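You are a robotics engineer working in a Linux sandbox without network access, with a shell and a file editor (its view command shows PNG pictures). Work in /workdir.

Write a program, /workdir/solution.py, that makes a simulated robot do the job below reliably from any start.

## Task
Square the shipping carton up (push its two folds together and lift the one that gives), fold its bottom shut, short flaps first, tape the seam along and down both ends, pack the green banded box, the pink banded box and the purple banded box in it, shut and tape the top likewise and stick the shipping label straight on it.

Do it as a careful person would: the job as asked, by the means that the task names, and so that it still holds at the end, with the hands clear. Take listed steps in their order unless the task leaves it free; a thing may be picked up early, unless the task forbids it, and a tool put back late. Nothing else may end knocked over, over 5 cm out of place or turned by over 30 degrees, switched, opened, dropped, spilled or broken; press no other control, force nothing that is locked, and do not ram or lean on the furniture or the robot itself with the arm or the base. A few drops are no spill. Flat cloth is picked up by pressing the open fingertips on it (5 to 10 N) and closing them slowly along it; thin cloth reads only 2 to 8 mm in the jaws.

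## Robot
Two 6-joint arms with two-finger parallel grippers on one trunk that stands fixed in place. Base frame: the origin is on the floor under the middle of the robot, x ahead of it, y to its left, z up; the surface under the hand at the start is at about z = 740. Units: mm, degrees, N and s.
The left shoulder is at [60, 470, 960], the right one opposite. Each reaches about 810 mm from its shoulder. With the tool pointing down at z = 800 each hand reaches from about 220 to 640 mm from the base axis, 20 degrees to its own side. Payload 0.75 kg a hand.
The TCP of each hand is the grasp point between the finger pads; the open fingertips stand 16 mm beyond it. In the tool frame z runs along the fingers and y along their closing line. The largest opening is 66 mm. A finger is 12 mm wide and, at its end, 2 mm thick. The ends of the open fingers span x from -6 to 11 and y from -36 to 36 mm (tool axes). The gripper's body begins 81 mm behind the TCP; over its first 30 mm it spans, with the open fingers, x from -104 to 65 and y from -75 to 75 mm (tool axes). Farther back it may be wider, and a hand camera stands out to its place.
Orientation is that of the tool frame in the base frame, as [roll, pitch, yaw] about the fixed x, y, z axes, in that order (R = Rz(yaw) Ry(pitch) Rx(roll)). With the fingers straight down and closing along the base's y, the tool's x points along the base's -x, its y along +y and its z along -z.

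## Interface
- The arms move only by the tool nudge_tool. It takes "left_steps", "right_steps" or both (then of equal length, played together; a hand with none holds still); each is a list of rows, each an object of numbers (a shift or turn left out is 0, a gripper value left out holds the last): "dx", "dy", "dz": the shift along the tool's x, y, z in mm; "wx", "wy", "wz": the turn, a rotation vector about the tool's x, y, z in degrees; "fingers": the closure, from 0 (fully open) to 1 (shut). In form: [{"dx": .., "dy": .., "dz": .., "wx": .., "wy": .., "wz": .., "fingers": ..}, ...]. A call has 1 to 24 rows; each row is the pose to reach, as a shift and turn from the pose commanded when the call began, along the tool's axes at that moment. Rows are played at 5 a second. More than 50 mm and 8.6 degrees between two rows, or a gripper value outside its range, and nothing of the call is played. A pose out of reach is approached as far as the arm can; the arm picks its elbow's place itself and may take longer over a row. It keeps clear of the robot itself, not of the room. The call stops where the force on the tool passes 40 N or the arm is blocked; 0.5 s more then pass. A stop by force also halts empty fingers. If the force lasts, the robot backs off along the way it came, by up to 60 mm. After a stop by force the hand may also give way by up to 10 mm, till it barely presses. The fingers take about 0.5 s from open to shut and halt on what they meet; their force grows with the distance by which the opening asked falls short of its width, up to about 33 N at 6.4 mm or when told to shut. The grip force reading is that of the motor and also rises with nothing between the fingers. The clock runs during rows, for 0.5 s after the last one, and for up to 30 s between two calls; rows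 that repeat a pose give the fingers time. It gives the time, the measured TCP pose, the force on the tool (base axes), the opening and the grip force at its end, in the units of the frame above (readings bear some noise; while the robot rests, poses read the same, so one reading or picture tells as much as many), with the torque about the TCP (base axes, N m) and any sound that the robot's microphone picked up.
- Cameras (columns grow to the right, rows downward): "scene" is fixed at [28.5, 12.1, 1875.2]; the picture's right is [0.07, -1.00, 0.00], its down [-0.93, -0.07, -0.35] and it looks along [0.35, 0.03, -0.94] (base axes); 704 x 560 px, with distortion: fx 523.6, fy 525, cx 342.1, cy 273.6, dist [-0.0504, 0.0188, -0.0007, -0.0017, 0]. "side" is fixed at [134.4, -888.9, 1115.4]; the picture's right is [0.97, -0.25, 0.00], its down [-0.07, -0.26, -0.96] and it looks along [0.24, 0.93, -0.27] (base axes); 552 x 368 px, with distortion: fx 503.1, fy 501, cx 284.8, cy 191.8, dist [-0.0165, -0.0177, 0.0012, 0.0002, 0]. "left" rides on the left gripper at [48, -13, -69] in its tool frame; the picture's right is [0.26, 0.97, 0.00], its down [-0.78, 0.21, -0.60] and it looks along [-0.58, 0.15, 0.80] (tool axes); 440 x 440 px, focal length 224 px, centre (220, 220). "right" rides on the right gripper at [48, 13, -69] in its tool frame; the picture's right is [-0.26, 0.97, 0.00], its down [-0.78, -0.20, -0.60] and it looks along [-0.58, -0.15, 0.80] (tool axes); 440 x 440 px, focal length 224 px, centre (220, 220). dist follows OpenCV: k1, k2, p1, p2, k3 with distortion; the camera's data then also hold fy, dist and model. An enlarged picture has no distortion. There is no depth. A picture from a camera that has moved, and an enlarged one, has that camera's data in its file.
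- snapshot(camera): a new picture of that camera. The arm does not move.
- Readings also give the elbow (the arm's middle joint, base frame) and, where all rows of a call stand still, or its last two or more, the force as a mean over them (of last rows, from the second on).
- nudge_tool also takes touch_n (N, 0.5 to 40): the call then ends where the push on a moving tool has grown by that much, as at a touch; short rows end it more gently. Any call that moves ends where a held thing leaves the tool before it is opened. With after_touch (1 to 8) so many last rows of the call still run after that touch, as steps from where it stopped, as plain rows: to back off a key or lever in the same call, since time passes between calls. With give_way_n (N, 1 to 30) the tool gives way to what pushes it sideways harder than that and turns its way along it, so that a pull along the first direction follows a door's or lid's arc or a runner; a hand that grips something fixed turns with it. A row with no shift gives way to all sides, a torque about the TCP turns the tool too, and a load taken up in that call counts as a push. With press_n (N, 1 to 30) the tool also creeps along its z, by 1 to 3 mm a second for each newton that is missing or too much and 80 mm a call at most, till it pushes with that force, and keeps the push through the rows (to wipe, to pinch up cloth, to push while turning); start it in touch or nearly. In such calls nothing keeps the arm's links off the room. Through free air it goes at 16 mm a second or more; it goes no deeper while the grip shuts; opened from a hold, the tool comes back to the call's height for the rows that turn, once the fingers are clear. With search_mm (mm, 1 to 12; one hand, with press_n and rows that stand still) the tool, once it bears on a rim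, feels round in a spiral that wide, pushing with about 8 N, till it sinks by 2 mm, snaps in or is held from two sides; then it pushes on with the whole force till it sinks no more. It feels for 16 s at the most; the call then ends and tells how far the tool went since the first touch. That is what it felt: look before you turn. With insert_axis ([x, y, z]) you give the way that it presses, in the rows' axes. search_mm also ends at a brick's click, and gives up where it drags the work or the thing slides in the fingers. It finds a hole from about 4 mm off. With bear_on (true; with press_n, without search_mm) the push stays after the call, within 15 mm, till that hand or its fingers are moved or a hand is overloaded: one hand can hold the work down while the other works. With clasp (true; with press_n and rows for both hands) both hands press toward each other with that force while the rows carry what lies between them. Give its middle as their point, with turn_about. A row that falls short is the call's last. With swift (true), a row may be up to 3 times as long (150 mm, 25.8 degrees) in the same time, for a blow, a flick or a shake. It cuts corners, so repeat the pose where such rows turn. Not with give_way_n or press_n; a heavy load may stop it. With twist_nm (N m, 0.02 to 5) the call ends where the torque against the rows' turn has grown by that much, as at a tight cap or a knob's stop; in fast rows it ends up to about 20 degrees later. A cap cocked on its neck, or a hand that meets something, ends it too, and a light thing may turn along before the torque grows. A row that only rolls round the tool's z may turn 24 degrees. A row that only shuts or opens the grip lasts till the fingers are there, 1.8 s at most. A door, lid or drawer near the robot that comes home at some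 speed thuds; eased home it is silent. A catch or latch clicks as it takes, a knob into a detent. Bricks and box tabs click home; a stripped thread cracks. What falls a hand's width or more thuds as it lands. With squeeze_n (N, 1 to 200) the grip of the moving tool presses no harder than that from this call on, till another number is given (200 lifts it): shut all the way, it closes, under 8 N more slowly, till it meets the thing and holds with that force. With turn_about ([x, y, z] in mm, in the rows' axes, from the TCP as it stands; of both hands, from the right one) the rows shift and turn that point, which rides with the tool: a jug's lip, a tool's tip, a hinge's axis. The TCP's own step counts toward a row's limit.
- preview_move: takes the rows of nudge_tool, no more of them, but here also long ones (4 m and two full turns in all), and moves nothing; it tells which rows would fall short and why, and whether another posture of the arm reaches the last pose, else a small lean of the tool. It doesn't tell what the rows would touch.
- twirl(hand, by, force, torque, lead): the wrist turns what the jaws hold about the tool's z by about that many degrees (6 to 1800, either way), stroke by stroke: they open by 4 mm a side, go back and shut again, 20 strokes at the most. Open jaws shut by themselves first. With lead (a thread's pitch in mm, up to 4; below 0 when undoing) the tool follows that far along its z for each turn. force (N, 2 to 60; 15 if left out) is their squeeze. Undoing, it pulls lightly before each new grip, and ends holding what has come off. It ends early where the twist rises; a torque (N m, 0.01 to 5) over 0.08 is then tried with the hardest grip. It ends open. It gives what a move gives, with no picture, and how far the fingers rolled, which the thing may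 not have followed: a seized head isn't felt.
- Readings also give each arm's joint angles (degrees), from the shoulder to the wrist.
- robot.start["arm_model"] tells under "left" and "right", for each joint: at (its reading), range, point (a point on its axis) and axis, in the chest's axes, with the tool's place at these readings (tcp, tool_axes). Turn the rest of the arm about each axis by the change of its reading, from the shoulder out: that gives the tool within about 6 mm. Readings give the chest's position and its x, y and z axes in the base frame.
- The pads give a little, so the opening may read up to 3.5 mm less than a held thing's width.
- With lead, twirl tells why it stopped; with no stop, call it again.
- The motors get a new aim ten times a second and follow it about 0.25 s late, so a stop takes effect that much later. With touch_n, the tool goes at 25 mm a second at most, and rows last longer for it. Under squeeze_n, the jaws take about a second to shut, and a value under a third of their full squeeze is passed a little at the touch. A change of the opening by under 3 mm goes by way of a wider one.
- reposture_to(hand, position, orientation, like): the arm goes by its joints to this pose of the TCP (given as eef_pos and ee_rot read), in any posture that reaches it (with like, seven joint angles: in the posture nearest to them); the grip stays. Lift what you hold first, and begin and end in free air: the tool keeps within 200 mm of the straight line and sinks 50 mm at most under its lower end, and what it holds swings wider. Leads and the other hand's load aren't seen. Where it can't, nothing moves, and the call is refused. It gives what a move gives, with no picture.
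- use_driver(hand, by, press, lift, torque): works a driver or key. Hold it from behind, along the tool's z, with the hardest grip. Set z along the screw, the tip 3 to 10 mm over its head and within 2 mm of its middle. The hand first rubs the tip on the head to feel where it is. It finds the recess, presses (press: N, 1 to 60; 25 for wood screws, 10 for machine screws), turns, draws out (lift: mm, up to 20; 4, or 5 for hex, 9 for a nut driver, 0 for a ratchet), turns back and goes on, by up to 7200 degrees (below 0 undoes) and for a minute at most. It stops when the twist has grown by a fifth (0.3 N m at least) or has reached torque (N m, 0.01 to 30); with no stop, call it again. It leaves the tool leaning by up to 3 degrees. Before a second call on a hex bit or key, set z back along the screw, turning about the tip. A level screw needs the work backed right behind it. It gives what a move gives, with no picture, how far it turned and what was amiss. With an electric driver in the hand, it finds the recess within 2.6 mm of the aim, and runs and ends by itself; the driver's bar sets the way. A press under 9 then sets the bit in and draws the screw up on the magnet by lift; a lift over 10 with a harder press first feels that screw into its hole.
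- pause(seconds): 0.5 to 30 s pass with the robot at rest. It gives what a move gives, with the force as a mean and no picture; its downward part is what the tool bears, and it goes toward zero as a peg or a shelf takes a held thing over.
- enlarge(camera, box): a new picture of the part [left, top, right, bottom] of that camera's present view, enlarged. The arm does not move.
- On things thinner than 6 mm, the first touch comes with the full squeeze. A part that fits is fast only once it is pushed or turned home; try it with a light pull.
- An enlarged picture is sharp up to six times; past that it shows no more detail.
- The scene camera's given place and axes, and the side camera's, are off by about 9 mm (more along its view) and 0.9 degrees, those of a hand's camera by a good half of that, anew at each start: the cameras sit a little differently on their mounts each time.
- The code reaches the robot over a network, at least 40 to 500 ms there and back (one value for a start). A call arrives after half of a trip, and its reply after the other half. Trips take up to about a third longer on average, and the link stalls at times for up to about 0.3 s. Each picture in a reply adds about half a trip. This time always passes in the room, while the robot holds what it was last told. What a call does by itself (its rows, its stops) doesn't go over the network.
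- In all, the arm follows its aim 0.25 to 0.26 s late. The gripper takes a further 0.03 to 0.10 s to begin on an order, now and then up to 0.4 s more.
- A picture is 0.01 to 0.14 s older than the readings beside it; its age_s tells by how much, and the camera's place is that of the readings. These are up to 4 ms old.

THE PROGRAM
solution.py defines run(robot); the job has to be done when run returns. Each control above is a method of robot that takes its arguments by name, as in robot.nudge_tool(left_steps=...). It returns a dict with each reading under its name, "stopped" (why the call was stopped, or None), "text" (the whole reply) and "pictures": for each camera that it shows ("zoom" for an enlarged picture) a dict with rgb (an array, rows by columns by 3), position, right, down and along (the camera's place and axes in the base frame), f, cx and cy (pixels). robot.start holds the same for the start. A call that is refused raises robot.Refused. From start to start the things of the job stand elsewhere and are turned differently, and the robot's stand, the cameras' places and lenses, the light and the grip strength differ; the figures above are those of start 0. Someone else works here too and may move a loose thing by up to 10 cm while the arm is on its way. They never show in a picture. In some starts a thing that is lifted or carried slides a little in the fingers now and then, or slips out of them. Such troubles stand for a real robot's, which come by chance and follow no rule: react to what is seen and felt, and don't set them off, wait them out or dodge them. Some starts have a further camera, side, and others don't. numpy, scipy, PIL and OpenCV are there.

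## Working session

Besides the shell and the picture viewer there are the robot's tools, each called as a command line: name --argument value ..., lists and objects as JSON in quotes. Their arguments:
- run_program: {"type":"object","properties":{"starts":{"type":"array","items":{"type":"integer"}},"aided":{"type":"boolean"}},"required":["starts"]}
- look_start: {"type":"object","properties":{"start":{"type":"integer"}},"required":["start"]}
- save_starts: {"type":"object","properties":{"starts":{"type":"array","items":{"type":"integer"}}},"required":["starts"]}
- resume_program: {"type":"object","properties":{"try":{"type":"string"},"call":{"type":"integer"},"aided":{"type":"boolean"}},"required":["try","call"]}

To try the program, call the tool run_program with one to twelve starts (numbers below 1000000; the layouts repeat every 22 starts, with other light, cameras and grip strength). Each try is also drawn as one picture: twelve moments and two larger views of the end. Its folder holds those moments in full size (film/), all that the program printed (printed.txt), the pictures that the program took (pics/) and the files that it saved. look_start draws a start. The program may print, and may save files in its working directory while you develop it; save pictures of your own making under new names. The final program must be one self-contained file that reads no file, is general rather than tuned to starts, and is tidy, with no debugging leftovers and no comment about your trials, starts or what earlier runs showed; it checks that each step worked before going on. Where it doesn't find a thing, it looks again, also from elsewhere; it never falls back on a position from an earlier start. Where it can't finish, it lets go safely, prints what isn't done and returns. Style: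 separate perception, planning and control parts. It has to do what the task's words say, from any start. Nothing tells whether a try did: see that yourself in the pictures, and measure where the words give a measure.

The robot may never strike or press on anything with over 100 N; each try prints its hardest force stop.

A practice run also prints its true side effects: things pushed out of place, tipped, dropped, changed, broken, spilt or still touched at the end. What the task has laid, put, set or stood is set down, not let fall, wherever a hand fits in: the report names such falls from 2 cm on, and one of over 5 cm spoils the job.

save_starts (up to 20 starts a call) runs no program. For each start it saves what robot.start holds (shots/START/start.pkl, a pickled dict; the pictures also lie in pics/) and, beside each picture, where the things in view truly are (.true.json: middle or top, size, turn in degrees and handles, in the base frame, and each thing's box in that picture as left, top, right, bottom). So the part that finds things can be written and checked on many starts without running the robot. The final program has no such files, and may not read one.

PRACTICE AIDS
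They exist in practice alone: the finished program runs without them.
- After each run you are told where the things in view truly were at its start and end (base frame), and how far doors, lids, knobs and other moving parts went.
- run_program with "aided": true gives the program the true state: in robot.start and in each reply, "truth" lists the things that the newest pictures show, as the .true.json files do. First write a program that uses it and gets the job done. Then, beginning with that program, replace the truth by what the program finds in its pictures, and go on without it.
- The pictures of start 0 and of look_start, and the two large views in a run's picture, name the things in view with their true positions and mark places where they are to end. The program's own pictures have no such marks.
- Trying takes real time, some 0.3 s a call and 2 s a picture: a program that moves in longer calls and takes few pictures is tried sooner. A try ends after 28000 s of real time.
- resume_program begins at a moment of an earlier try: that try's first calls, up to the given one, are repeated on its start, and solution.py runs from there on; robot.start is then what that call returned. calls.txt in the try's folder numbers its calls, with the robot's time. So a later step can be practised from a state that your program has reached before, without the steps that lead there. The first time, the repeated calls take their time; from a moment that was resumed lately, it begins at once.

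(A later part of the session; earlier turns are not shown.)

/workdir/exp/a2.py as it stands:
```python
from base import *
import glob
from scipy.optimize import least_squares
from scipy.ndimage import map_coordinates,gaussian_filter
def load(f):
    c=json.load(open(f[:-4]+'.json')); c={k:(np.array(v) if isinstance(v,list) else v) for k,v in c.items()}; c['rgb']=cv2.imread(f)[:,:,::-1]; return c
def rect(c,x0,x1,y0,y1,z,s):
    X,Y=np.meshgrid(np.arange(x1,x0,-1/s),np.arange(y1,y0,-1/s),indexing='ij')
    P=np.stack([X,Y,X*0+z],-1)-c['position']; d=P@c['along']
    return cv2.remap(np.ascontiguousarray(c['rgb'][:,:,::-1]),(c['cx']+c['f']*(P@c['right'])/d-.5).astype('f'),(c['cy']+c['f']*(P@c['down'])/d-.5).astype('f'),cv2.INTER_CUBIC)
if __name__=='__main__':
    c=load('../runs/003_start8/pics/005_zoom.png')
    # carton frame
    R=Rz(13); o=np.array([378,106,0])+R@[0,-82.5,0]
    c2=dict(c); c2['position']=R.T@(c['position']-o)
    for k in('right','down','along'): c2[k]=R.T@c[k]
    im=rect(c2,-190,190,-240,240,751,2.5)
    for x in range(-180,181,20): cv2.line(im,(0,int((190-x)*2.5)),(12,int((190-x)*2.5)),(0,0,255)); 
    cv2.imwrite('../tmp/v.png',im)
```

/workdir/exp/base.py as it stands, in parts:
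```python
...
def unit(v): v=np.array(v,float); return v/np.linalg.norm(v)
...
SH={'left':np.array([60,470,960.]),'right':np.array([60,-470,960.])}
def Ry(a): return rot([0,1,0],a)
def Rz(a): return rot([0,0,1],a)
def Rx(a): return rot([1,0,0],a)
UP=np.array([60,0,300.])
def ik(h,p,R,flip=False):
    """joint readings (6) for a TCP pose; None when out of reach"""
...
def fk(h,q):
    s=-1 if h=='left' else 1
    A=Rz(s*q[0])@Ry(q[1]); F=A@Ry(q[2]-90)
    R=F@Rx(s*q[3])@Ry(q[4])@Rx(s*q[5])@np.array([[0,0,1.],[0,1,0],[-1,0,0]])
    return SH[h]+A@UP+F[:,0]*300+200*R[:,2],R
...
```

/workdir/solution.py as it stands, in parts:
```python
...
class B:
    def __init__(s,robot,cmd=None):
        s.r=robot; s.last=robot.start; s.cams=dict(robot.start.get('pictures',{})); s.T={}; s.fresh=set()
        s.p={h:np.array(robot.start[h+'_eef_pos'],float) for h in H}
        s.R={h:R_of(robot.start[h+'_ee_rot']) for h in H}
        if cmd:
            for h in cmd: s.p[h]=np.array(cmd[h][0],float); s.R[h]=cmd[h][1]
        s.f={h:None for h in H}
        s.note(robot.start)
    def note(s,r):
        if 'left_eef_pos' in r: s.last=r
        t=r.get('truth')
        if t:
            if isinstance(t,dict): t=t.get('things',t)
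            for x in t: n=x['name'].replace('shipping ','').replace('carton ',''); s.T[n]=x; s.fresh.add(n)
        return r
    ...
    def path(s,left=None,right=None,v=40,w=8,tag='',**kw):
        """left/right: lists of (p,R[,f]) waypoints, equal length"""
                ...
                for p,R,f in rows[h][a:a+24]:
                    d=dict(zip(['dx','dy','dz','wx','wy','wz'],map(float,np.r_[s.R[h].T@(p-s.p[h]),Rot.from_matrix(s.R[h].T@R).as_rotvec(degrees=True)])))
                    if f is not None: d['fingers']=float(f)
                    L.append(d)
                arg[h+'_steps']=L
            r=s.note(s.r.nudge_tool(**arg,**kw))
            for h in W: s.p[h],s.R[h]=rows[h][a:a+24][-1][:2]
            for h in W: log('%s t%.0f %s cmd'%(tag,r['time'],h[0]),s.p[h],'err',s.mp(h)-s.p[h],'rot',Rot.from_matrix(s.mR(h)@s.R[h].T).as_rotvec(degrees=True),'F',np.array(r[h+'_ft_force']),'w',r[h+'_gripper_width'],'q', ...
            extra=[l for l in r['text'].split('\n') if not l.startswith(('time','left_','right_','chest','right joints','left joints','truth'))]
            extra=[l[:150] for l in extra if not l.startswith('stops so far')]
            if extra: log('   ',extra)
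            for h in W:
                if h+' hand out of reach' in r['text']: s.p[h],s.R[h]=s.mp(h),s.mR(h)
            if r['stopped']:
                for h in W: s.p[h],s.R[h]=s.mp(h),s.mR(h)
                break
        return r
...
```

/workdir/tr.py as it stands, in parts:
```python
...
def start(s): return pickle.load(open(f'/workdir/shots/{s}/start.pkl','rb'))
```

View /workdir/tmp/v.png

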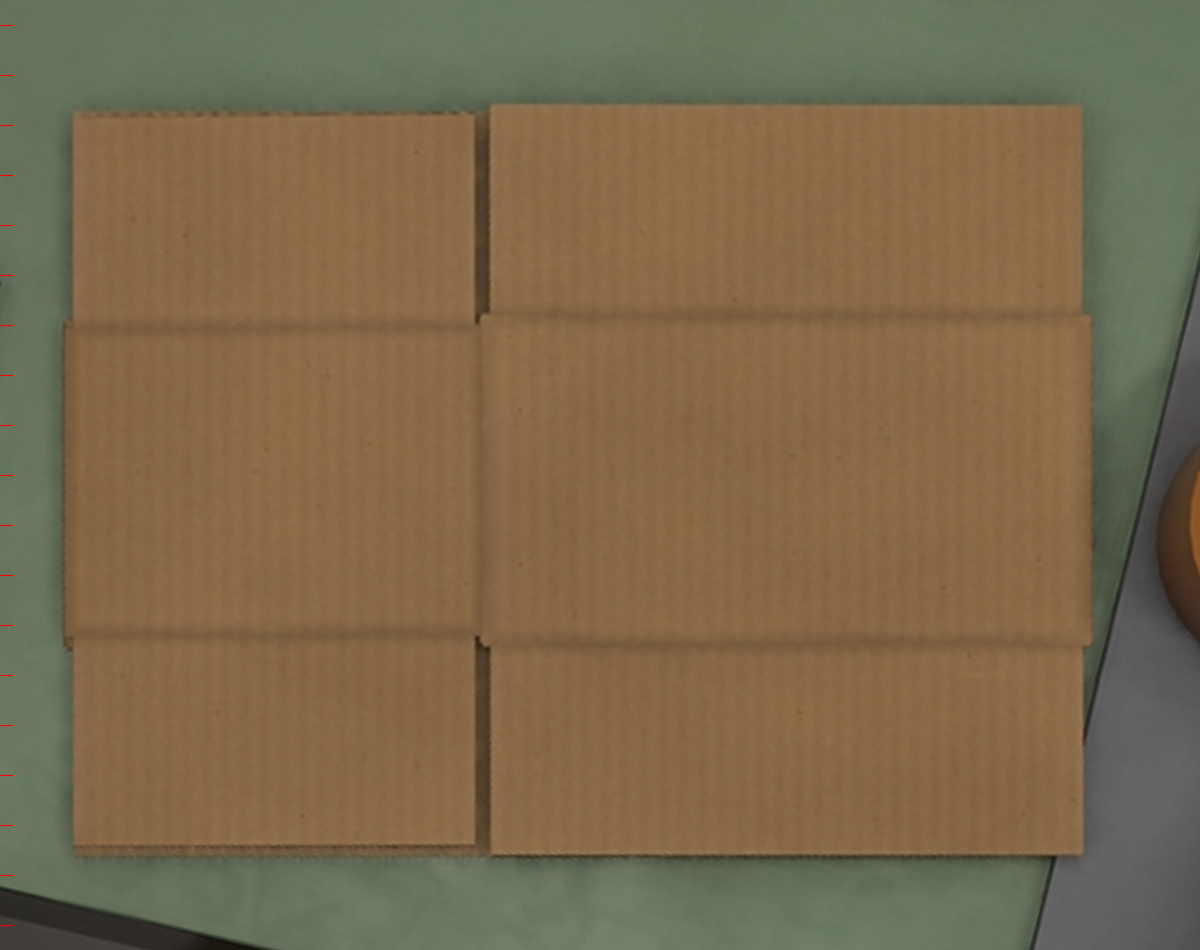

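```bash
cd /workdir/exp; cat > a1.py <<'E'
from a2 import *
def segs():
    S=[] # (alternatives of 3D segments, outward normal)
    for sx in(1,-1):
        S.append(([[[sx*x,y,z] for y in(195,48)] for x,z in((145,750.5),(149,743.5),(149,740))],[sx,0,0]))
        S.append(([[[sx*x,y,z] for y in(28,-195)] for x,z in((149,752.5),(145,743.5))],[sx,0,0]))
        for sy in(1,-1):
            S.append(([[[sx*x,sy*201,z] for x in(140,72)] for z in((749,740) if sy>0 else (752.5,746))],[0,sy,0]))
    for sy in(1,-1): S.append(([[[x,sy*204.3,z] for x in(55,-55)] for z in((749,740) if sy>0 else (752.5,746))],[0,sy,0]))
    return S
def solve(c,O):
    im=gaussian_filter(c['rgb'].astype(float),(0.7,0.7,0)); s=(im[...,0]-im[...,1])/(im[...,0]+im[...,1]+20); V=im.max(2)
    R0=np.c_[c['right'],c['down'],c['along']]; p0=c['position']
    def pj(x,P):
        Q=(P-p0-x[:3])@(Rot.from_rotvec(x[3:],degrees=True).as_matrix()@R0); return c['f']*Q[...,:2]/np.maximum(Q[...,2:],1)+219.5
    x=np.zeros(6)
    for rad in(35,25,12,6,4):
        PP=[];UU=[];NN=[];G=[]
        for k,(alts,n) in enumerate(segs()):
            A=np.array(alts)+O; t=np.linspace(0,1,20)[:,None]; P=A[:,None,0]*(1-t)+A[:,None,1]*t
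            u=pj(x,P); d=unit(u[0,-1]-u[0,0]); nn=np.array([d[1],-d[0]]); 
            if nn@(pj(x,P[0,10]+n)-u[0,10])<0: nn=-nn
            j=np.argmax(u[:,10]@nn); P=P[j]; u=u[j]
            o=np.arange(-rad,rad+.1,.25); W=u[:,None]+o[:,None]*nn
            def g(I,w): return map_coordinates(I,[w[...,1],w[...,0]],order=1,cval=np.nan)
            a,b=g(s,W-nn*1.2),g(s,W+nn*1.2); e=np.nan_to_num(a-b)*(np.minimum(g(V,W-nn*3),g(V,W+nn*3))>45)*(g(s,W-3*nn)>0.05)*(g(s,W+3*nn)<0.02)
            i=e.argmax(1); ok=e.max(1)>0.06
            PP+=list(P[ok]); UU+=list((u+o[i][:,None]*nn)[ok]); NN+=[nn]*ok.sum(); G+=[tuple(n)]*ok.sum()
        if len(PP)<30: return None
        PP,UU,NN=map(np.array,(PP,UU,NN))
        r=least_squares(lambda x:np.r_[((pj(x,PP)-UU)*NN).sum(1),x[:3]/20,x[3:]/5],x,loss='cauchy',f_scale=rad/8); x=r.x
    cov=np.linalg.inv(r.jac.T@r.jac)
    return x,np.median(np.abs(r.fun)),len(set(G)),np.sqrt(np.diag(cov))
for run in ('008_start14','008_start9'):
    D,T=pickle.load(open(f'../runs/{run}/id.pkl','rb'))
    F=sorted(f for f in glob.glob(f'../runs/{run}/pics/*t.png') if '/000' not in f)
    for i,(d,f) in enumerate(zip(D,F)):
        h=d['h']; q=ik(h,d['p'],d['R']); Q=d['Q']
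        s=solve(load(f),np.array([378,30.5,0]))
        d['s']=s
        if s is None or s[2]<4: d['s']=None; continue
        x=s[0]; dR=Rot.from_rotvec(x[3:],degrees=True).as_matrix()
        dp=d['cam']['position']+x[:3]+dR@(d['p']-d['cam']['position'])-d['p']
        if i%2==0: print(h[0],np.round(Q[-1]).astype(int),np.sign(np.round(Q[-1]-Q[-4])).astype(int),'e',q-Q[-1],'| dp',dp,'rot',d['R'].T@x[3:],'%.1f'%s[1],'%.1f'%s[3][:3].max())
    pickle.dump(D,open(f'../tmp/{run}.pkl','wb')); print()
E
python3 a1.py | sed 's/  */ /g'
```

```text
l [ 44 -4 109 20 51 42] [ 1 -1 1 -1 -1 1] e [ 0.1 0.7 0.1 -0.5 0.2 -0. ] | dp [ 0.9 -5.3 1.4] rot [ 0.6 -0.6 2.8] 0.2 2.2
l [ 60 27 44 4 102 56] [ 1 0 -1 -1 1 1] e [ 0.2 1.2 0.5 -0.9 -0.1 -0.4] | dp [ 0.1 -2.7 -0.7] rot [ 0.8 -0.2 3.1] 0.1 3.8
l [ 24 -7 110 2 76 -108] [-1 -1 1 -1 0 -1] e [-0.3 0.5 0. 0.2 -0.2 -0.4] | dp [-1.2 -0.2 -1.9] rot [-0.6 -0.9 3. ] 0.1 3.0
l [ 15 16 91 21 58 -127] [-1 1 -1 1 -1 -1] e [ 0.1 -0.3 0.4 -0.6 0.2 0.4] | dp [-0.3 1.6 -5.5] rot [-0.7 -0.7 3.1] 0.2 3.3
l [ 36 15 86 0 77 -53] [ 1 1 0 -1 0 -1] e [-0.2 -0.4 0.3 -0.1 0.4 0.1] | dp [-3.3 -2.9 -2.2] rot [-0.2 -1.3 3.1] 0.2 1.9
l [ 24 2 100 0 77 -89] [-1 -1 1 0 1 -1] e [-0.2 0.7 -0.1 -0.4 -0.6 -0.1] | dp [-2.8 -0.3 -2.4] rot [-0.9 -1. 2.7] 0.2 2.5
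l [ 14 15 77 18 83 -131] [ 0 1 0 1 0 -1] e [ 0.2 -0.2 -0.8 -0.4 0.4 0.6] | dp [-1.9 0.8 -3.1] rot [-1. -0.5 3.3] 0.2 2.9
l [59 13 75 -2 89 11] [ 1 0 -1 0 1 1] e [ 0.3 -0.3 1.1 -1. -0.6 0. ] | dp [-2. -4.3 -0.6] rot [ 0.6 -1. 3.1] 0.2 2.4
l [ 12 -5 114 20 61 -105] [-1 0 1 1 0 -1] e [ 0.1 0.4 -0.1 -0.5 -0.2 0.5] | dp [-2.3 0.7 -1.7] rot [-1. -0.6 3.1] 0.2 2.6
l [62 27 70 0 80 64] [ 1 1 -1 0 0 1] e [ 0.1 -0.1 0.7 -0.7 -0.2 -0. ] | dp [-1.1 -4.5 -0.4] rot [ 0.7 -0.1 3.1] 0.2 2.4
l [ 30 -3 109 18 68 -4] [ 1 -1 1 1 -1 1] e [ 0.1 1. -0.8 -0.7 0.5 -0.1] | dp [-1.1 -3.6 -0.7] rot [ 0.1 -1.3 3.2] 0.2 2.7
r [ 23 7 87 14 84 -72] [ 1 1 -1 1 1 -1] e [-0.7 -1.1 1.2 0.6 0.1 -0.4] | dp [-4.9 1.9 -2.9] rot [ 2.4 0.9 -2.3] 0.2 2.8
r [ 13 -2 114 24 63 -129] [-1 0 1 1 -1 -1] e [-0.2 -0.1 -0.7 0.5 1. 0. ] | dp [-7.4 -3.2 -4.9] rot [ 0.9 2.2 -3.5] 0.2 3.3
r [ 35 -21 122 3 64 -40] [-1 -1 1 -1 1 1] e [-0.6 0.2 0.1 0.9 -0.7 -1.3] | dp [-1.1 5.9 0.6] rot [ 2.2 -0.9 -3.4] 0.2 3.1
r [ 36 19 71 0 89 -38] [-1 -1 1 0 -1 1] e [-0.3 1.1 -0.6 0.6 0.5 -0.4] | dp [-2.9 7.3 -2.3] rot [ 2.6 -0.7 -2.5] 0.2 5.3
r [ 58 -11 114 -14 55 -37] [ 1 1 -1 -1 1 1] e [-0.2 -0.7 0.3 0.6 0.2 -0.6] | dp [-8.2 6.7 -0.4] rot [ 2.1 -1.4 -3.2] 0.2 1.8
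r [ 39 -9 97 0 91 -34] [-1 -1 -1 -1 1 -1] e [-0.2 -0.5 1.6 0.7 -0.6 -0.1] | dp [-1.3 6.4 -1.2] rot [ 2.5 -0.9 -2.4] 0.2 3.1
r [ 56 18 84 1 76 -17] [ 1 -1 1 -1 0 0] e [-0.3 0.9 -0.9 0.4 0.6 -0.2] | dp [-6.1 11.1 -1.1] rot [ 2.3 -1.7 -2.6] 0.2 1.6
r [ 38 -6 116 17 53 -36] [ 1 -1 1 1 -1 1] e [-0.5 0.1 -0.9 0.1 1.4 -0.5] | dp [-1.4 6.9 2.6] rot [ 1.8 -0.6 -3.5] 0.2 3.4
r [ 43 -3 110 -1 72 -59] [ 1 1 0 -1 -1 -1] e [-0.9 -1.2 0.4 0.5 -0.2 -0.7] | dp [-5. 4.2 -1.4] rot [ 2.8 0.1 -2.9] 0.2 2.0
r [ 37 -19 119 4 47 -95] [ 1 1 1 -1 -1 -1] e [-0.5 -0.8 0.1 1. 0.2 -0.5] | dp [-3.9 0.5 -3.8] rot [ 2.1 0.5 -3.3] 0.2 3.5
r [ 33 -12 99 13 84 -44] [1 0 0 1 1 1] e [-0.4 -0.4 1.2 0.3 -0.3 -0.5] | dp [-1.9 4.5 -1.2] rot [ 2.6 -0.3 -2.8] 0.2 3.1

l [ 44 -4 109 20 51 42] [ 1 -1 1 -1 -1 1] e [-0.1 0.9 -0.3 -0.4 0.4 -0.3] | dp [ 0.7 -0.2 7.7] rot [ 2.3 0.2 -2.2] 0.2 2.2
l [ 60 27 44 4 102 56] [ 1 0 -1 -1 1 1] e [ 0.2 1.4 -0. -0.4 0.3 -0.1] | dp [-1.8 -1.7 5.1] rot [2.4 1.9 0.1] 0.2 4.0
l [ 24 -7 110 2 76 -108] [-1 -1 1 -1 0 -1] e [ 0.2 0.8 -0.4 0. 0.1 0.5] | dp [-1.1 -3.9 3.4] rot [-2.5 -2.7 -1.2] 0.2 3.4
l [ 15 16 91 21 58 -127] [-1 1 -1 1 -1 -1] e [ 0.1 -0.2 0.1 -0.5 0.7 0.4] | dp [3.5 2.8 3.2] rot [-3.2 -1.6 -2. ] 0.2 3.9
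l [ 36 15 86 0 77 -53] [ 1 1 0 -1 0 -1] e [-0. -0.2 0.3 -0.1 0.2 0.1] | dp [-1. -2.9 3. ] rot [ 0.7 -3.3 -1.1] 0.2 1.8
l [ 24 2 100 0 77 -89] [-1 -1 1 0 1 -1] e [ 0.1 0.9 -0.3 -0.2 -0.1 0.3] | dp [ 0. -2.6 2.1] rot [-1.5 -3.4 -1.2] 0.2 2.5
l [ 14 15 77 18 83 -131] [ 0 1 0 1 0 -1] e [ 0.2 -0.1 -0.5 -0.6 0.5 0.4] | dp [3.3 0.2 2.6] rot [-3.5 -1.9 -0.7] 0.2 3.6
l [59 13 75 -2 89 11] [ 1 0 -1 0 1 1] e [ 0. -0.1 0.4 -0.6 0. -0.1] | dp [-2. -4.1 4.9] rot [ 3.1 -0.3 -0.5] 0.2 2.8
l [ 12 -5 114 20 61 -105] [-1 0 1 1 0 -1] e [ 0.2 0.6 -0.1 -0.5 -0.1 0.4] | dp [1.5 1.4 6.3] rot [-2.7 -2.4 -1.8] 0.2 2.5
l [62 27 70 0 80 64] [ 1 1 -1 0 0 1] e [ 0.1 -0. 0.3 -0.4 0. -0.3] | dp [-2.7 -2.4 4.3] rot [ 2. 2.3 -0.9] 0.2 2.6
l [ 30 -3 109 18 68 -4] [ 1 -1 1 1 -1 1] e [-0.2 0.9 -0.4 -0.5 0.4 -0.4] | dp [ 2.2 -1.7 7. ] rot [ 2.5 -1.6 -1.5] 0.2 2.7
r [ 23 7 87 14 84 -72] [ 1 1 -1 1 1 -1] e [-0.6 -0.6 0.7 0.6 -0. -0.1] | dp [-3.5 -9.4 0.6] rot [ 0.2 0.3 -2.4] 0.2 2.6
r [ 13 -2 114 24 63 -129] [-1 0 1 1 -1 -1] e [-0.1 0. -0.2 0.6 0.8 -0.2] | dp [ 1.2 -10.5 -2.2] rot [ 0. 0.1 -2.6] 0.2 2.6
r [ 35 -21 122 3 64 -40] [-1 -1 1 -1 1 1] e [-0.2 -0. 0. 0.9 -0.3 -0.7] | dp [-5.1 -7.5 0.4] rot [ 0.2 0.2 -2.6] 0.2 3.1
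r [ 48 13 81 11 80 -50] [ 1 1 1 0 -1 1] e [-0.2 -0.4 0.4 0.5 0.2 -0.7] | dp [-3.1 -9.4 0.9] rot [ 0.4 0.4 -2.5] 0.2 2.3
r [ 36 19 71 0 89 -38] [-1 -1 1 0 -1 1] e [-0.3 0.5 0.4 0.7 -0.3 -0.5] | dp [-6.9 -5.9 3.2] rot [ 0.8 0.3 -2.4] 0.2 5.9
r [ 58 -11 114 -14 55 -37] [ 1 1 -1 -1 1 1] e [-0.2 -1.1 1.1 0.8 -0.5 -0.5] | dp [-3.1 -9.3 -0.9] rot [ 0.4 0.2 -2.6] 0.2 1.8
r [ 39 -9 97 0 91 -34] [-1 -1 -1 -1 1 -1] e [-0.5 0.1 1.1 1. -0.6 -0.2] | dp [-4.3 -7.3 3. ] rot [ 0.3 0.3 -2.5] 0.2 3.3
r [ 56 18 84 1 76 -17] [ 1 -1 1 -1 0 0] e [-0.2 0.8 -0.4 0.8 0.3 -0.1] | dp [-5.7 -6.1 2.4] rot [ 0.6 0.2 -2.4] 0.2 1.7
r [ 38 -6 116 17 53 -36] [ 1 -1 1 1 -1 1] e [-0.4 0.6 -0.4 0.4 0.5 -1. ] | dp [-7.2 -6.4 -0.6] rot [ 0.4 0.2 -2.7] 0.2 2.8
r [ 43 -3 110 -1 72 -59] [ 1 1 0 -1 -1 -1] e [-0.5 -1. 0.1 0.9 -0.1 -0.4] | dp [-2.7 -9. 2.8] rot [ 0.4 0.4 -2.4] 0.0 1.9
r [ 37 -19 119 4 47 -95] [ 1 1 1 -1 -1 -1] e [-0.8 -0.8 0.1 1.4 0.2 -1.1] | dp [ 1.8 -11.5 -2.7] rot [ 0.1 -0. -2.5] 0.2 3.4
r [ 33 -12 99 13 84 -44] [1 0 0 1 1 1] e [-0.8 0. 1. 0.3 -0.4 -1. ] | dp [-4.4 -8.6 0.9] rot [ 0.3 0.3 -2.4] 0.2 3.3
```

```bash
cd /workdir/exp; cat > a3.py <<'E'
from base import *
from scipy.optimize import least_squares
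np.set_printoptions(precision=2)
def grav(h,q):
    p,R=fk(h,q); s=-1 if h=='left' else 1
    A=Rz(s*q[0])@Ry(q[1]); F=A@Ry(q[2]-90); el=SH[h]+A@UP; w=el+F[:,0]*300; G=F@Rx(s*q[3])
    ms=[(SH[h]+A@UP*0.7,0.8),(el+F[:,0]*170,0.75),(w+R[:,2]*70,0.7)]
    t=lambda o,ax,m: sum(np.cross(c-o,[0,0,-9.81e-3*k])@ax for c,k in m)
    return np.array([0,t(SH[h],A[:,1],ms),t(el,A[:,1],ms[1:]),t(w,s*F[:,0],ms[2:]),t(w,G[:,1],ms[2:]),0])
if __name__=='__main__':
 for run in ('008_start14','008_start9'):
  D=pickle.load(open(f'../tmp/{run}.pkl','rb'))
  for h in H:
    E=[d for d in D if d['h']==h and d['s'] is not None]
    for d in E:
        d['qm']=ik(h,d['p'],d['R']); d['g']=grav(h,d['qm']); d['dir']=np.tanh((d['Q'][-1]-d['Q'][-4])*2)
        c=d['cam']; d['Rc']=np.c_[c['right'],c['down'],c['along']]; x=d['s'][0]
        d['Rt']=Rot.from_rotvec(x[3:],degrees=True).as_matrix()@d['Rc']; d['pt']=c['position']+x[:3]
    for mode in (0,1,2,3):
        def res(x):
            o=[]
            for d in E:
                q=d['qm']+x[:6]+(mode>=1)*x[12:18]*d['g']+(mode==2)*x[18:24]*d['dir']
                p,R=fk(h,q); p=p+(mode==3)*x[18:21]
                Rc=R@Rot.from_rotvec(x[9:12],degrees=True).as_matrix()@d['R'].T@d['Rc']; pc=p+R@(d['R'].T@(d['cam']['position']-d['p'])+x[6:9])
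                o+=list(pc-d['pt'])+list(5*Rot.from_matrix(Rc@d['Rt'].T).as_rotvec(degrees=True))
            return np.r_[o,x[:6]/5,x[6:9]/10,x[9:12]/1,x[12:24]/5]
        r=least_squares(res,np.zeros(24),loss='soft_l1'); f=r.fun[:6*len(E)].reshape(-1,6)
        print(run[4:],h[0],mode,'rms',np.sqrt((f[:,:3]**2).mean()).round(2),(np.sqrt((f[:,3:]**2).mean())/5).round(2),'dq',r.x[:6],'cam',r.x[6:12],'g',r.x[13:17] if mode else '',r.x[18:24] if mode>1 else '')
    E=[d for d in D if d['h']==h]
    s=''
    for j in range(6):
        A=[];y=[]
        for d in E:
            qm=ik(h,d['p'],d['R']); dq=d['Q'][-1,j]-d['Q'][-5,j]
            if abs(dq)>0.7: A.append([1,np.sign(dq),grav(h,qm)[j]]); y.append(qm[j]-d['Q'][-1,j])
        A=np.array(A); k=np.linalg.lstsq(A,y,rcond=1e-3)[0]; s+=f' j{j}: {k} sd {np.std(A@k-y):.2f}'
    print('   fric',s)
E
python3 a3.py | sed 's/  */ /g'
```

```text
start14 l 0 rms 1.38 0.15 dq [-0.07 -0.29 0.3 0.55 -0.63 -3.13] cam [ 0.02 -2.88 3.02 -0.13 -0.45 0.12] g 
start14 l 1 rms 1.36 0.15 dq [-0.08 -0.37 1.21 0.62 -0.57 -3.13] cam [ 0.01 -2.85 3.54 -0.14 -0.45 0.12] g [ 0.01 -0.3 1.51 1. ] 
start14 l 2 rms 1.23 0.15 dq [-0.16 -0.44 1.6 0.58 -0.4 -3.16] cam [-0.47 -2.51 4.48 -0.14 -0.48 0.11] g [ 0. -0.43 0.82 0.84] [ 0.13 0.01 -0.02 -0.08 -0.03 0.05]
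start14 l 3 rms 1.27 0.15 dq [-0.26 0.1 0.84 0.61 -0.17 -3.29] cam [-0.13 -2.37 1.33 -0.14 -0.45 0.1 ] g [-0.01 -0.41 1.03 0.91] [-2.66 -0.03 -3.6 0. 0. 0. ]
 fric j0: [ 0.09 -0.05 0. ] sd 0.24 j1: [ 0.04 -0.48 0.05] sd 0.25 j2: [-5.25 -0.4 1.61] sd 0.35 j3: [-0.69 -0.32 -2.68] sd 0.35 j4: [-0. -0.24 2.24] sd 0.25 j5: [ 0.16 -0.32 0. ] sd 0.38
start14 r 0 rms 1.86 0.22 dq [ 0.66 -0.35 0.72 -1.58 -2.26 -1.81] cam [-3.12 8.51 0.99 0.3 -0.23 0.02] g 
start14 r 1 rms 1.81 0.23 dq [ 0.62 -0.51 -1.19 -1.45 -2.07 -1.84] cam [-3.33 8.26 1.43 0.4 -0.26 0.02] g [ 0.03 0.57 1.98 -0.56] 
start14 r 2 rms 1.74 0.21 dq [ 0.62 -0.44 -0.82 -1.5 -2.07 -1.89] cam [-3.27 8.56 1.62 0.38 -0.26 0.02] g [ 0.01 0.44 0.98 -0.32] [ 0.01 -0.02 -0.1 -0.11 -0.06 -0.13]
start14 r 3 rms 1.34 0.2 dq [ 0.9 0.46 -3.54 -1.49 -1.87 -1.44] cam [-5.82 7.05 3.41 0.32 -0.17 -0.1 ] g [-0.03 0.97 1.11 -1.01] [-3.61 -6.79 0.44 0. 0. 0. ]
 fric j0: [-0.35 -0.02 0. ] sd 0.25 j1: [-0.89 -0.61 0.15] sd 0.36 j2: [-12.75 -0.5 3.91] sd 0.57 j3: [ 0.42 -0.23 -2.13] sd 0.25 j4: [ 0.1 -0.38 -1.27] sd 0.46 j5: [-0.45 -0.07 0. ] sd 0.30
start9 l 0 rms 1.48 0.15 dq [-1.05 -0.46 0.8 3.34 -1.42 -0.68] cam [ 0.82 -0.39 -3.81 -0.34 -0.08 0.09] g 
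start9 l 1 rms 1.48 0.14 dq [-1.05 -0.68 1.23 3.34 -1.38 -0.68] cam [ 0.81 -0.33 -3.47 -0.32 -0.07 0.08] g [ 0.03 -0.14 0.34 0.28] 
start9 l 2 rms 1.42 0.15 dq [-1.09 -0.7 1.75 3.33 -1.31 -0.69] cam [ 0.64 -0.15 -2.96 -0.32 -0.08 0.09] g [ 0.03 -0.3 0.2 0.58] [ 0.08 0.04 0.02 -0.02 0. 0.05]
start9 l 3 rms 1.34 0.13 dq [-1.11 0.12 0.71 3.32 -0.88 -0.7 ] cam [ 0.04 -0.09 -6.43 -0.34 -0.07 0.05] g [-0. -0.31 -0.47 -0.21] [-3.22 1.55 -4.45 0. 0. 0. ]
 fric j0: [ 0.05 -0.07 0. ] sd 0.13 j1: [ 0.13 -0.57 0.06] sd 0.10 j2: [-1.8 -0.33 0.52] sd 0.15 j3: [-0.29 -0.18 0.24] sd 0.17 j4: [ 0.27 -0.21 1.26] sd 0.17 j5: [ 0.05 -0.28 0. ] sd 0.16
start9 r 0 rms 0.91 0.12 dq [-0.11 0.16 -0.03 -0.27 0.08 -2.48] cam [ 7.13 5.59 -2.98 0.33 -0.06 -0.04] g 
start9 r 1 rms 0.87 0.11 dq [-0.1 0.41 -1.42 -0.27 0.06 -2.47] cam [ 7.14 5.65 -3.5 0.36 -0.08 -0.05] g [-0.04 0.43 -0. -0.72] 
start9 r 2 rms 0.86 0.11 dq [-0.1 0.44 -1.29 -0.26 0.07 -2.48] cam [ 7.16 5.66 -3.49 0.37 -0.07 -0.05] g [-0.05 0.39 0.01 -0.8 ] [-0. 0.03 0. -0.01 0. -0.04]
start9 r 3 rms 0.71 0.1 dq [ 0.22 0.41 -1.39 -0.31 0.09 -2.08] cam [ 5.93 5.8 -3.17 0.32 -0.01 -0.11] g [-0.03 0.37 -0.42 -0.56] [ 1.36 -3.27 -0.58 0. 0. 0. ]
 fric j0: [-0.36 -0.01 0. ] sd 0.23 j1: [-0.59 -0.61 0.07] sd 0.20 j2: [-2.83 -0.5 1.02] sd 0.25 j3: [ 0.55 -0.28 -2.07] sd 0.23 j4: [-0.17 -0.37 0.48] sd 0.24 j5: [-0.5 -0.13 0. ] sd 0.28
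```

```bash
cd /workdir
mkdir -p src; cat > src/a_geometry.py <<'E'
import numpy as np
import cv2
from scipy.ndimage import gaussian_filter, map_coordinates
from scipy.optimize import least_squares
from scipy.spatial.transform import Rotation

# ---------------------------------------------------------------------------
# Geometry and kinematics (mm, degrees, base frame)
# ---------------------------------------------------------------------------
HANDS = ("left", "right")
X, Y, Z = np.eye(3)
TABLE = 740.0
TIP = 16.0                      # the fingertips beyond the TCP
UPPER_ARM = np.array([60.0, 0.0, 300.0])
FOREARM, WRIST = 300.0, 200.0
SHOULDER = {"left": np.array([60.0, 470.0, 960.0]), "right": np.array([60.0, -470.0, 960.0])}
MIRROR = {"left": -1.0, "right": 1.0}
JOINT_LOW = np.array([-175.0, -104.0, 2.0, -175.0, -105.0, -175.0])
JOINT_HIGH = np.array([175.0, 70.0, 178.0, 175.0, 126.0, 175.0])
FLANGE = np.array([[0.0, 0.0, 1.0], [0.0, 1.0, 0.0], [-1.0, 0.0, 0.0]])


class Trouble(Exception):
    """A step of the job could not be done."""


def vec(*values):
    return np.array(values, float)


def unit(v):
    return np.asarray(v, float) / np.linalg.norm(v)


def sin(deg):
    return np.sin(np.radians(deg))


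def cos(deg):
    return np.cos(np.radians(deg))


def heading(v):
    return np.degrees(np.arctan2(v[1], v[0]))


def wrap(deg, period=360.0):
    return (deg + period / 2) % period - period / 2


def rot_x(deg):
    c, s = cos(deg), sin(deg)
    return np.array([[1, 0, 0], [0, c, -s], [0, s, c]])


def rot_y(deg):
    c, s = cos(deg), sin(deg)
    return np.array([[c, 0, s], [0, 1, 0], [-s, 0, c]])


def rot_z(deg):
    c, s = cos(deg), sin(deg)
    return np.array([[c, -s, 0], [s, c, 0], [0, 0, 1]])


def from_rotvec(deg):
    return cv2.Rodrigues(np.radians(np.asarray(deg, float)))[0]


def to_rotvec(R):
    return Rotation.from_matrix(R).as_rotvec(degrees=True)


def aim(azimuth, down, roll=0.0):
    """Tool axes with the fingers toward an azimuth and so far below level; at roll 0 they close level."""
    return rot_z(azimuth) @ rot_y(90 + down) @ rot_z(roll)


class Pose:
    """A place and three axes."""

    def __init__(self, p=(0, 0, 0), R=None):
        self.p = np.array(p, float)
        self.R = np.eye(3) if R is None else np.array(R, float)

    def __matmul__(self, other):
        if isinstance(other, Pose):
            return Pose(self.p + self.R @ other.p, self.R @ other.R)
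        return self.p + np.asarray(other, float) @ self.R.T

    def inverse(self):
        return Pose(-self.R.T @ self.p, self.R.T)

    def shifted(self, d):
        return Pose(self.p + np.asarray(d, float), self.R)

    def turned(self, R, about):
        return Pose(np.asarray(about) + R @ (self.p - about), R @ self.R)

    def toward(self, other, t):
        return Pose(self.p + (other.p - self.p) * t, self.R @ from_rotvec(to_rotvec(self.R.T @ other.R) * t))

    def gap(self, other):
        return np.linalg.norm(other.p - self.p), np.linalg.norm(to_rotvec(self.R.T @ other.R))


def tip_at(point, R, across=0.0):
    """The TCP pose that puts the fingertips (or the point `across` mm along the tool's y) on a point."""
    return Pose(np.asarray(point, float) - R @ vec(0, across, TIP), R)


def arm_points(hand, q):
    """The elbow, the wrist's centre and the tool's axes."""
    s = MIRROR[hand]
    upper = rot_z(s * q[0]) @ rot_y(q[1])
    fore = upper @ rot_y(q[2] - 90)
    elbow = SHOULDER[hand] + upper @ UPPER_ARM
    return elbow, elbow + fore[:, 0] * FOREARM, fore @ rot_x(s * q[3]) @ rot_y(q[4]) @ rot_x(s * q[5]) @ FLANGE


def forward(hand, q):
    _, wrist, R = arm_points(hand, q)
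    return Pose(wrist + WRIST * R[:, 2], R)


def inverse(hand, pose, near=None):
    """The joint angles for a TCP pose, in the posture nearest to `near`; None beyond the arm's length."""
    w = pose.p - WRIST * pose.R[:, 2] - SHOULDER[hand]
    flat, reach, upper = np.hypot(w[0], w[1]), np.linalg.norm(w), np.linalg.norm(UPPER_ARM)
    c = (reach ** 2 + upper ** 2 - FOREARM ** 2) / (2 * reach * upper)
    if abs(c) > 1:
        return None
    rise = np.degrees(np.arctan2(w[2], flat) + np.arccos(c))
    slope = heading((flat - upper * cos(rise), w[2] - upper * sin(rise)))
    lean = 90 - rise - heading((UPPER_ARM[2], UPPER_ARM[0]))
    M = (rot_z(heading(w)) @ rot_y(-slope)).T @ pose.R @ FLANGE.T
    s = MIRROR[hand]
    q = vec(s * heading(w), lean, 90 - slope - lean, s * heading((-M[2, 0], M[1, 0])),
            np.degrees(np.arccos(np.clip(M[0, 0], -1, 1))), s * heading((M[0, 2], M[0, 1])))
    if near is None:
        return q
    flipped = q * vec(1, 1, 1, 1, -1, 1) + vec(0, 0, 0, 180, 0, 180)
    options = [near + wrap(c - near) for c in (q, flipped)]
    return min(options, key=lambda c: np.abs(c - near).sum())


def joint_margin(q):
    return -180.0 if q is None else min((q - JOINT_LOW).min(), (JOINT_HIGH - q).min())

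E
cat > src/d_motion.py <<'E'

# ---------------------------------------------------------------------------
# Control: moving the arms
# ---------------------------------------------------------------------------
class Arm:
    """One arm: where it is told to be, where it is, and what its joints' offsets and friction are."""

    def __init__(self, name, reply):
        self.name = name
        self.offset = np.zeros(6)                                   # true angles less read angles
        self.drag = np.c_[np.zeros(6), [0.15, 0.55, 0.45, 0.25, 0.3, 0.25]]   # droop and friction band
        self.drag_cov = np.tile(np.diag([0.3, 0.03]), (6, 1, 1))
        self.way = np.zeros(6)
        self.read(reply)
        self.resync()

    def read(self, reply):
        rpy = reply[self.name + "_ee_rot"]
        self.reading = Pose(reply[self.name + "_eef_pos"], rot_z(rpy[2]) @ rot_y(rpy[1]) @ rot_x(rpy[0]))
        angles = np.delete(np.array(reply[self.name + "_joint angles"], float), 2)
        finer = inverse(self.name, self.reading, angles)
        self.angles = finer if finer is not None and np.abs(finer - angles).max() < 0.5 else angles
        self.force = np.array(reply[self.name + "_ft_force"], float)
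        self.width = reply[self.name + "_gripper_width"]

    def resync(self):
        self.command, self.command_angles = self.reading, self.angles
        self.goal, self.goal_angles = self.pose, self.angles + self.offset

    @property
    def pose(self):
        return forward(self.name, self.angles + self.offset)

    @property
    def tip(self):
        return self.pose @ vec(0, 0, TIP)

    def commands(self, poses, free):
        """For true poses, the (goal angles, way, command angles) that make up for offsets and friction."""
        out, way = [], self.way.copy()
        last = self.angles + self.offset if free else self.goal_angles
        near = self.goal_angles
        for pose in poses:
            near = inverse(self.name, pose, near)
            if joint_margin(None if near is None else near - self.offset) < 1.0:
                raise Trouble("the %s arm cannot reach %s" % (self.name, np.round(pose.p)))
            moves = np.abs(near - last) > 0.06
            way = np.where(moves, np.sign(near - last), way)
            last = np.where(moves, near, last)
            out.append((near, way, near - self.offset - self.drag[:, 0] + way * self.drag[:, 1]))
        return out

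    def learn(self, before):
        """After a move through free air, refine the droop and friction of the joints that moved."""
        error = self.angles - self.command_angles
        for j in np.flatnonzero((np.abs(self.angles - before) > 0.15) & (np.abs(error) < 2.5)):
            H = vec(1, -self.way[j])
            P = self.drag_cov[j] + np.diag([0.02, 0.0005])
            gain = P @ H / (H @ P @ H + 0.03)
            self.drag[j] += gain * (error[j] - H @ self.drag[j])
            self.drag_cov[j] = P - np.outer(gain, H @ P)
        self.drag[:, 1] = np.clip(self.drag[:, 1], 0.0, 1.0)


class Motion:
    """Plays paths of true poses. A waypoint is a Pose, or a (Pose, finger closure) pair."""

    ROWS = 24

    def __init__(self, robot):
        self.robot = robot
        self.reply = robot.start
        self.arms = {h: Arm(h, robot.start) for h in HANDS}
        self.left, self.right = self.arms["left"], self.arms["right"]

    def take(self, reply):
        self.reply = reply
        for arm in self.arms.values():
            arm.read(reply)
        return reply

    def spread(self, paths, step, turn):
        """Cut the waypoints of one or both hands into rows that are played together."""
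        rows = {h: [] for h in paths}
        at = {h: self.arms[h].goal for h in paths}
        for points in zip(*paths.values()):
            points = {h: w if isinstance(w, tuple) else (w, None) for h, w in zip(paths, points)}
            gaps = np.array([at[h].gap(points[h][0]) for h in paths]) / (step, turn)
            n = max(1, int(np.ceil(gaps.max() - 1e-6)))
            for h, (pose, fingers) in points.items():
                rows[h] += [(at[h].toward(pose, (k + 1) / n), fingers) for k in range(n)]
                at[h] = pose
        return rows

    def move(self, left=None, right=None, step=30.0, turn=6.0, free=True, **options):
        """Follow the waypoints; `free` tells that nothing is touched. False where the robot stopped early."""
        paths = {h: w if isinstance(w, list) else [w] for h, w in zip(HANDS, (left, right)) if w is not None}
        rows = self.spread(paths, step, turn)
        for h in rows:
            self.arms[h].commands([pose for pose, _ in rows[h]], free)
        count = len(next(iter(rows.values())))
        for first in range(0, count, self.ROWS):
            if not self.play({h: r[first:first + self.ROWS] for h, r in rows.items()}, free, options):
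                return False
        return True

    def play(self, rows, free, options):
        plans, steps = {}, {}
        for h, hand_rows in rows.items():
            arm = self.arms[h]
            plans[h] = arm.commands([pose for pose, _ in hand_rows], free)
            steps[h + "_steps"], previous = [], arm.command
            for (_, _, angles), (_, fingers) in zip(plans[h], hand_rows):
                target = forward(h, angles)
                excess = max(np.array(previous.gap(target)) / (49.0, 8.4))
                previous = previous.toward(target, 1 / excess) if excess > 1 else target
                change = arm.command.inverse() @ previous
                row = dict(zip(("dx", "dy", "dz", "wx", "wy", "wz"), map(float, np.r_[change.p, to_rotvec(change.R)])))
                if fingers is not None:
                    row["fingers"] = float(fingers)
                steps[h + "_steps"].append(row)
            plans[h] = plans[h][-1] + (previous, arm.angles)
        reply = self.take(self.robot.nudge_tool(**steps, **options))
        halted = bool(reply["stopped"])
        for h, (goal_angles, way, angles, command, before) in plans.items():
            arm = self.arms[h]
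            arm.goal, arm.goal_angles, arm.way = rows[h][-1][0], goal_angles, way
            arm.command, arm.command_angles = command, angles
            if halted or h + " hand out of reach" in reply["text"]:
                arm.resync()
            elif free:
                arm.learn(before)
        return not halted

    def settle(self, hands, within=1.2, tries=3):
        """In free air, correct the hands till their tips are that close to where they were sent."""
        for _ in range(tries):
            off = {h: [self.arms[h].goal] * 2 for h in hands
                   if np.linalg.norm(self.arms[h].goal @ vec(0, 0, TIP) - self.arms[h].tip) > within}
            if not off:
                return
            self.move(**off)

    def grip(self, hand, closure, rows=3, **options):
        """Move only the fingers."""
        self.take(self.robot.nudge_tool(**{hand + "_steps": [{"fingers": float(closure)}] * rows}, **options))
        if self.reply["stopped"]:
            self.arms[hand].resync()
        return self.arms[hand].width

E
cat > exp/dbg.py <<'E'

# ---- debugging aids (never in the final program)
import pickle, json, time
np.set_printoptions(precision=1, suppress=True, linewidth=250)
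_L = []
def log(*a):
    if not _L: _L.append(open('log.txt', 'w', buffering=1))
    print(*a, file=_L[0])
class Spy:
    def __init__(s, robot):
        s.r = robot; s.start = robot.start; s.Refused = robot.Refused; s.T = {}; s.fresh = set(); s.n = 0
        s.cams = dict(robot.start.get('pictures', {})); s.note(robot.start)
    def note(s, r):
        for x in r.get('truth') or []:
            n = x['name'].replace('shipping ', '').replace('carton ', ''); s.T[n] = x; s.fresh.add(n)
        for k, c in r.get('pictures', {}).items(): s.cams[k] = c
        return r
    def __getattr__(s, k):
        f = getattr(s.r, k)
        def g(**kw):
            s.n += 1
            return s.note(f(**kw))
        return g
    def zoom(s, cam, P, r):
        c = s.cams[cam]; d = np.array(P) - c['position']; z = d @ c['along']
        u = [c['cx'] + c['f'] * (d @ c['right']) / z, c['cy'] + c['f'] * (d @ c['down']) / z]; h, w = c['rgb'].shape[:2]
        r = r * c['f'] / z
        box = [int(np.clip(x, 0, m)) for x, m in zip([u[0] - r, u[1] - r * h / w, u[0] + r, u[1] + r * h / w], [w, h, w, h])]
        return s.enlarge(camera=cam, box=box)
    def state(s, tag=''):
        T = s.T; c = T.get('carton', {}) if 'carton' in s.fresh else {}
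        log('#%d' % s.n, tag, '   carton', c.get('centre'), c.get('yaw'), c.get('tilt'), ' '.join('%s=%.0f' % (k[:2] + k.split()[1][0].upper(), v['now']) for k, v in sorted(T.items(), key=lambda kv: kv[0].split()[1:2] + [kv[0]]) if 'now' in v and k in s.fresh)); s.fresh = set()
_play = Motion.play
def play(self, rows, free, options):
    want = {h: rows[h][-1][0] for h in rows}
    ok = _play(self, rows, free, options)
    for h in rows:
        a = self.arms[h]; t = want[h] @ vec(0, 0, TIP)
        log('  #%d t%.0f %s tip' % (self.robot.n, self.reply['time'], h[0]), *t.round().astype(int), 'err', *(a.tip - t).round(1), 'r%.1f' % a.pose.gap(want[h])[1], 'F', *a.force.round().astype(int), 'w%.1f' % a.width, 'q', *a.angles.round().astype(int))
    extra = [l[:170] for l in self.reply['text'].split('\n') if not l.startswith(('time', 'left_', 'right_', 'chest', 'right joints', 'left joints', 'truth', 'stops so far'))]
    if extra: log('     !!', extra)
    return ok
Motion.play = play
def begin(robot, calib=None):
    r = Spy(robot); m = Motion(r)
    calib = calib or {'left': [-0.07, -0.29, 0.3, 0.55, -0.63, -3.13], 'right': [0.66, -0.35, 0.72, -1.58, -2.26, -1.81]}
    for h in HANDS: m.arms[h].offset = np.array(calib[h]); m.arms[h].resync()
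    return r, m
E
cat > mk.sh <<'E'
#!/bin/bash
cd /workdir; cat src/[a-y]_*.py exp/dbg.py exp/$1.py > solution.py; python3 -c "import ast;ast.parse(open('solution.py').read())"
E
cat > exp/e2.py <<'E'
def square(r,m,look=True):
    x=378
    RL=aim(-90,88); RR=aim(90,88)
    m.move(left=(tip_at([x,300,950],RL),0),right=(tip_at([x,-190,950],RR),0))
    m.move(left=tip_at([x,305,770],RL),right=tip_at([x,-187,770],RR))
    m.move(left=tip_at([x,305,743],RL),right=tip_at([x,-187,744],RR),step=8); m.settle(HANDS)
    m.move(right=tip_at([x,-122,744],RR),step=6)
    r.zoom('scene',[x,50,800],300); r.state()
    RR=aim(90,60)
    m.move(right=tip_at([x,-140,755],RR),step=6,turn=4)
    m.move(right=tip_at([x,-135,743.5],RR),step=4);m.settle(HANDS)
    m.move(left=tip_at([x,283,743],RL),right=tip_at([x,-112,743.5],RR),step=4,free=False)
    r.zoom('side',[x,50,800],300); r.state()
    for a in (8,20,40,60,80,100):
        P=[x,41-155*cos(a),740+155*sin(a)]
        m.move(right=tip_at(P,RR),step=6,free=False)
        r.zoom('side',[x,50,800],300); r.state(a)
    m.move(right=m.right.goal.shifted([0,-120,0]),step=10)
    r.zoom('side',[x,50,800],300); r.state('rel')
    r.pause(seconds=10)
    r.zoom('scene',[x,50,800],300); r.state('10s')
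def run(robot):
    r,m=begin(robot)
    square(r,m)
E
./mk.sh e2; python3 - <<'E'
import solution as S, numpy as np, sys
sys.path.append('exp'); import base
R=S.aim(-60,50,30); print(np.abs(R-base.aim(-60,50,30)).max(), S.inverse('left',S.Pose([400,100,900],R)), base.ik('left',[400,100,900],R))
E
```

```text
1.1102230246251565e-16 [ 43.2  15.5 111.3  37.3  17.9 -79. ] [ 43.2  15.5 111.3  37.3  17.9 -79. ]
```

run_program --starts '[14]' --aided true

```text
start 14: the program ran to its end; ended at 51 s after 31 calls; force stops 2, the hardest at 40 N; side effects: none; picture: runs/009_start14/film.png
truly, at the start (base frame, mm): shipping carton middle [378.0, 113.0, 742.0], turned -90.0 degrees; green banded box middle [517.0, 448.0, 800.0], turned 81.0 degrees; shipping carton inside top [319.0, 113.0, 826.0], turned -90.0 degrees; pink banded box middle [418.0, 461.0, 800.0], turned 83.0 degrees; purple banded box middle [319.0, 473.0, 800.0], turned 85.0 degrees; shipping label middle [413.0, -417.0, 821.0], turned -90.0 degrees; shipping carton back bottom flap middle [271.0, -52.0, 751.0], turned to 0.0 degrees (shut 90.0, open 0.0); shipping carton back wall middle [378.0, -52.0, 751.0], turned to 178.0 degrees (shut 90.0, open 0.0); shipping carton right bottom flap middle [275.0, -90.0, 745.0], turned to -0.0 degrees (shut 90.0, open 0.0); shipping carton front bottom flap middle [271.0, 113.0, 742.0], turned to 0.0 degrees (shut 90.0, open 0.0); goods board middle [418.0, 461.0, 743.0], turned 83.0 degrees; shipping carton left bottom flap middle [275.0, 151.0, 749.0], turned to 0.0 degrees (shut 90.0, open 0.0); shipping carton right wall middle [378.0, -90.0, 745.0], turned to 2.0 degrees (shut 90.0, open 0.0); shipping carton left wall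 middle [378.0, 150.0, 749.0], turned to 2.0 degrees (shut 90.0, open 0.0); shipping carton back top flap middle [485.0, -52.0, 751.0], turned to 0.0 degrees (shut 90.0, open 0.0); shipping carton front top flap middle [485.0, 113.0, 742.0], turned to 0.0 degrees (shut 90.0, open 0.0)
truly, at the end (base frame, mm): shipping carton middle [424.0, 220.0, 742.0], turned -85.0 degrees; green banded box middle [518.0, 450.0, 800.0], turned 81.0 degrees; shipping carton inside top [366.0, 214.0, 826.0], turned -85.0 degrees; pink banded box middle [422.0, 476.0, 800.0], turned 80.0 degrees; purple banded box middle [319.0, 474.0, 800.0], turned 85.0 degrees; shipping label middle [413.0, -417.0, 821.0], turned -90.0 degrees; shipping carton left wall middle [420.0, 259.0, 764.0], turned to 12.5 degrees (shut 90.0, open 0.0); goods board middle [418.0, 462.0, 743.0], turned 83.0 degrees; shipping carton left bottom flap middle [318.0, 250.0, 764.0], turned to 0.0 degrees (shut 90.0, open 0.0); shipping carton left top flap middle [523.0, 269.0, 764.0], turned to -0.3 degrees (shut 90.0, open 0.0); shipping carton front bottom flap middle [318.0, 209.0, 742.0], turned to 0.1 degrees (shut 90.0, open 0.0); red tape gun middle [411.0, -275.0, 775.0], turned 5.0 degrees; shipping carton front top flap middle [530.0, 230.0, 742.0], turned to 0.0 degrees (shut 90.0, open 0.0); shipping carton right wall middle [443.0, 19.0, 760.0], turned to 12.5 degrees (shut 90.0, open 0.0); shipping carton right bottom flap middle [341.0, 10.0, 760.0], turned to -0.0 degrees (shut 90.0, open 0.0); shipping carton back wall middle [439.0, 59.0, 781.0], turned to 167.5 degrees (shut 90.0, open 0.0)
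truly, parts that move: shipping carton back bottom flap turns from 90 (shut) to 0 (open) degrees: 0 at the start, 0 to 0 on the way, 0 at the end; shipping carton back wall turns from 90 (shut) to 0 (open) degrees: 178 at the start, 132.3 to 178 on the way, 167.5 at the end; shipping carton right bottom flap turns from 90 (shut) to 0 (open) degrees: -0 at the start, -0 to -0 on the way, -0 at the end; shipping carton front bottom flap turns from 90 (shut) to 0 (open) degrees: 0 at the start, 0 to 0.1 on the way, 0.1 at the end; shipping carton left bottom flap turns from 90 (shut) to 0 (open) degrees: 0 at the start, 0 to 0 on the way, 0 at the end; shipping carton right wall turns from 90 (shut) to 0 (open) degrees: 2 at the start, 2 to 47.7 on the way, 12.5 at the end; shipping carton left wall turns from 90 (shut) to 0 (open) degrees: 2 at the start, 2 to 47.7 on the way, 12.5 at the end; shipping carton back top flap turns from 90 (shut) to 0 (open) degrees: 0 at the start, 0 to 0 on the way, 0 at the end
```

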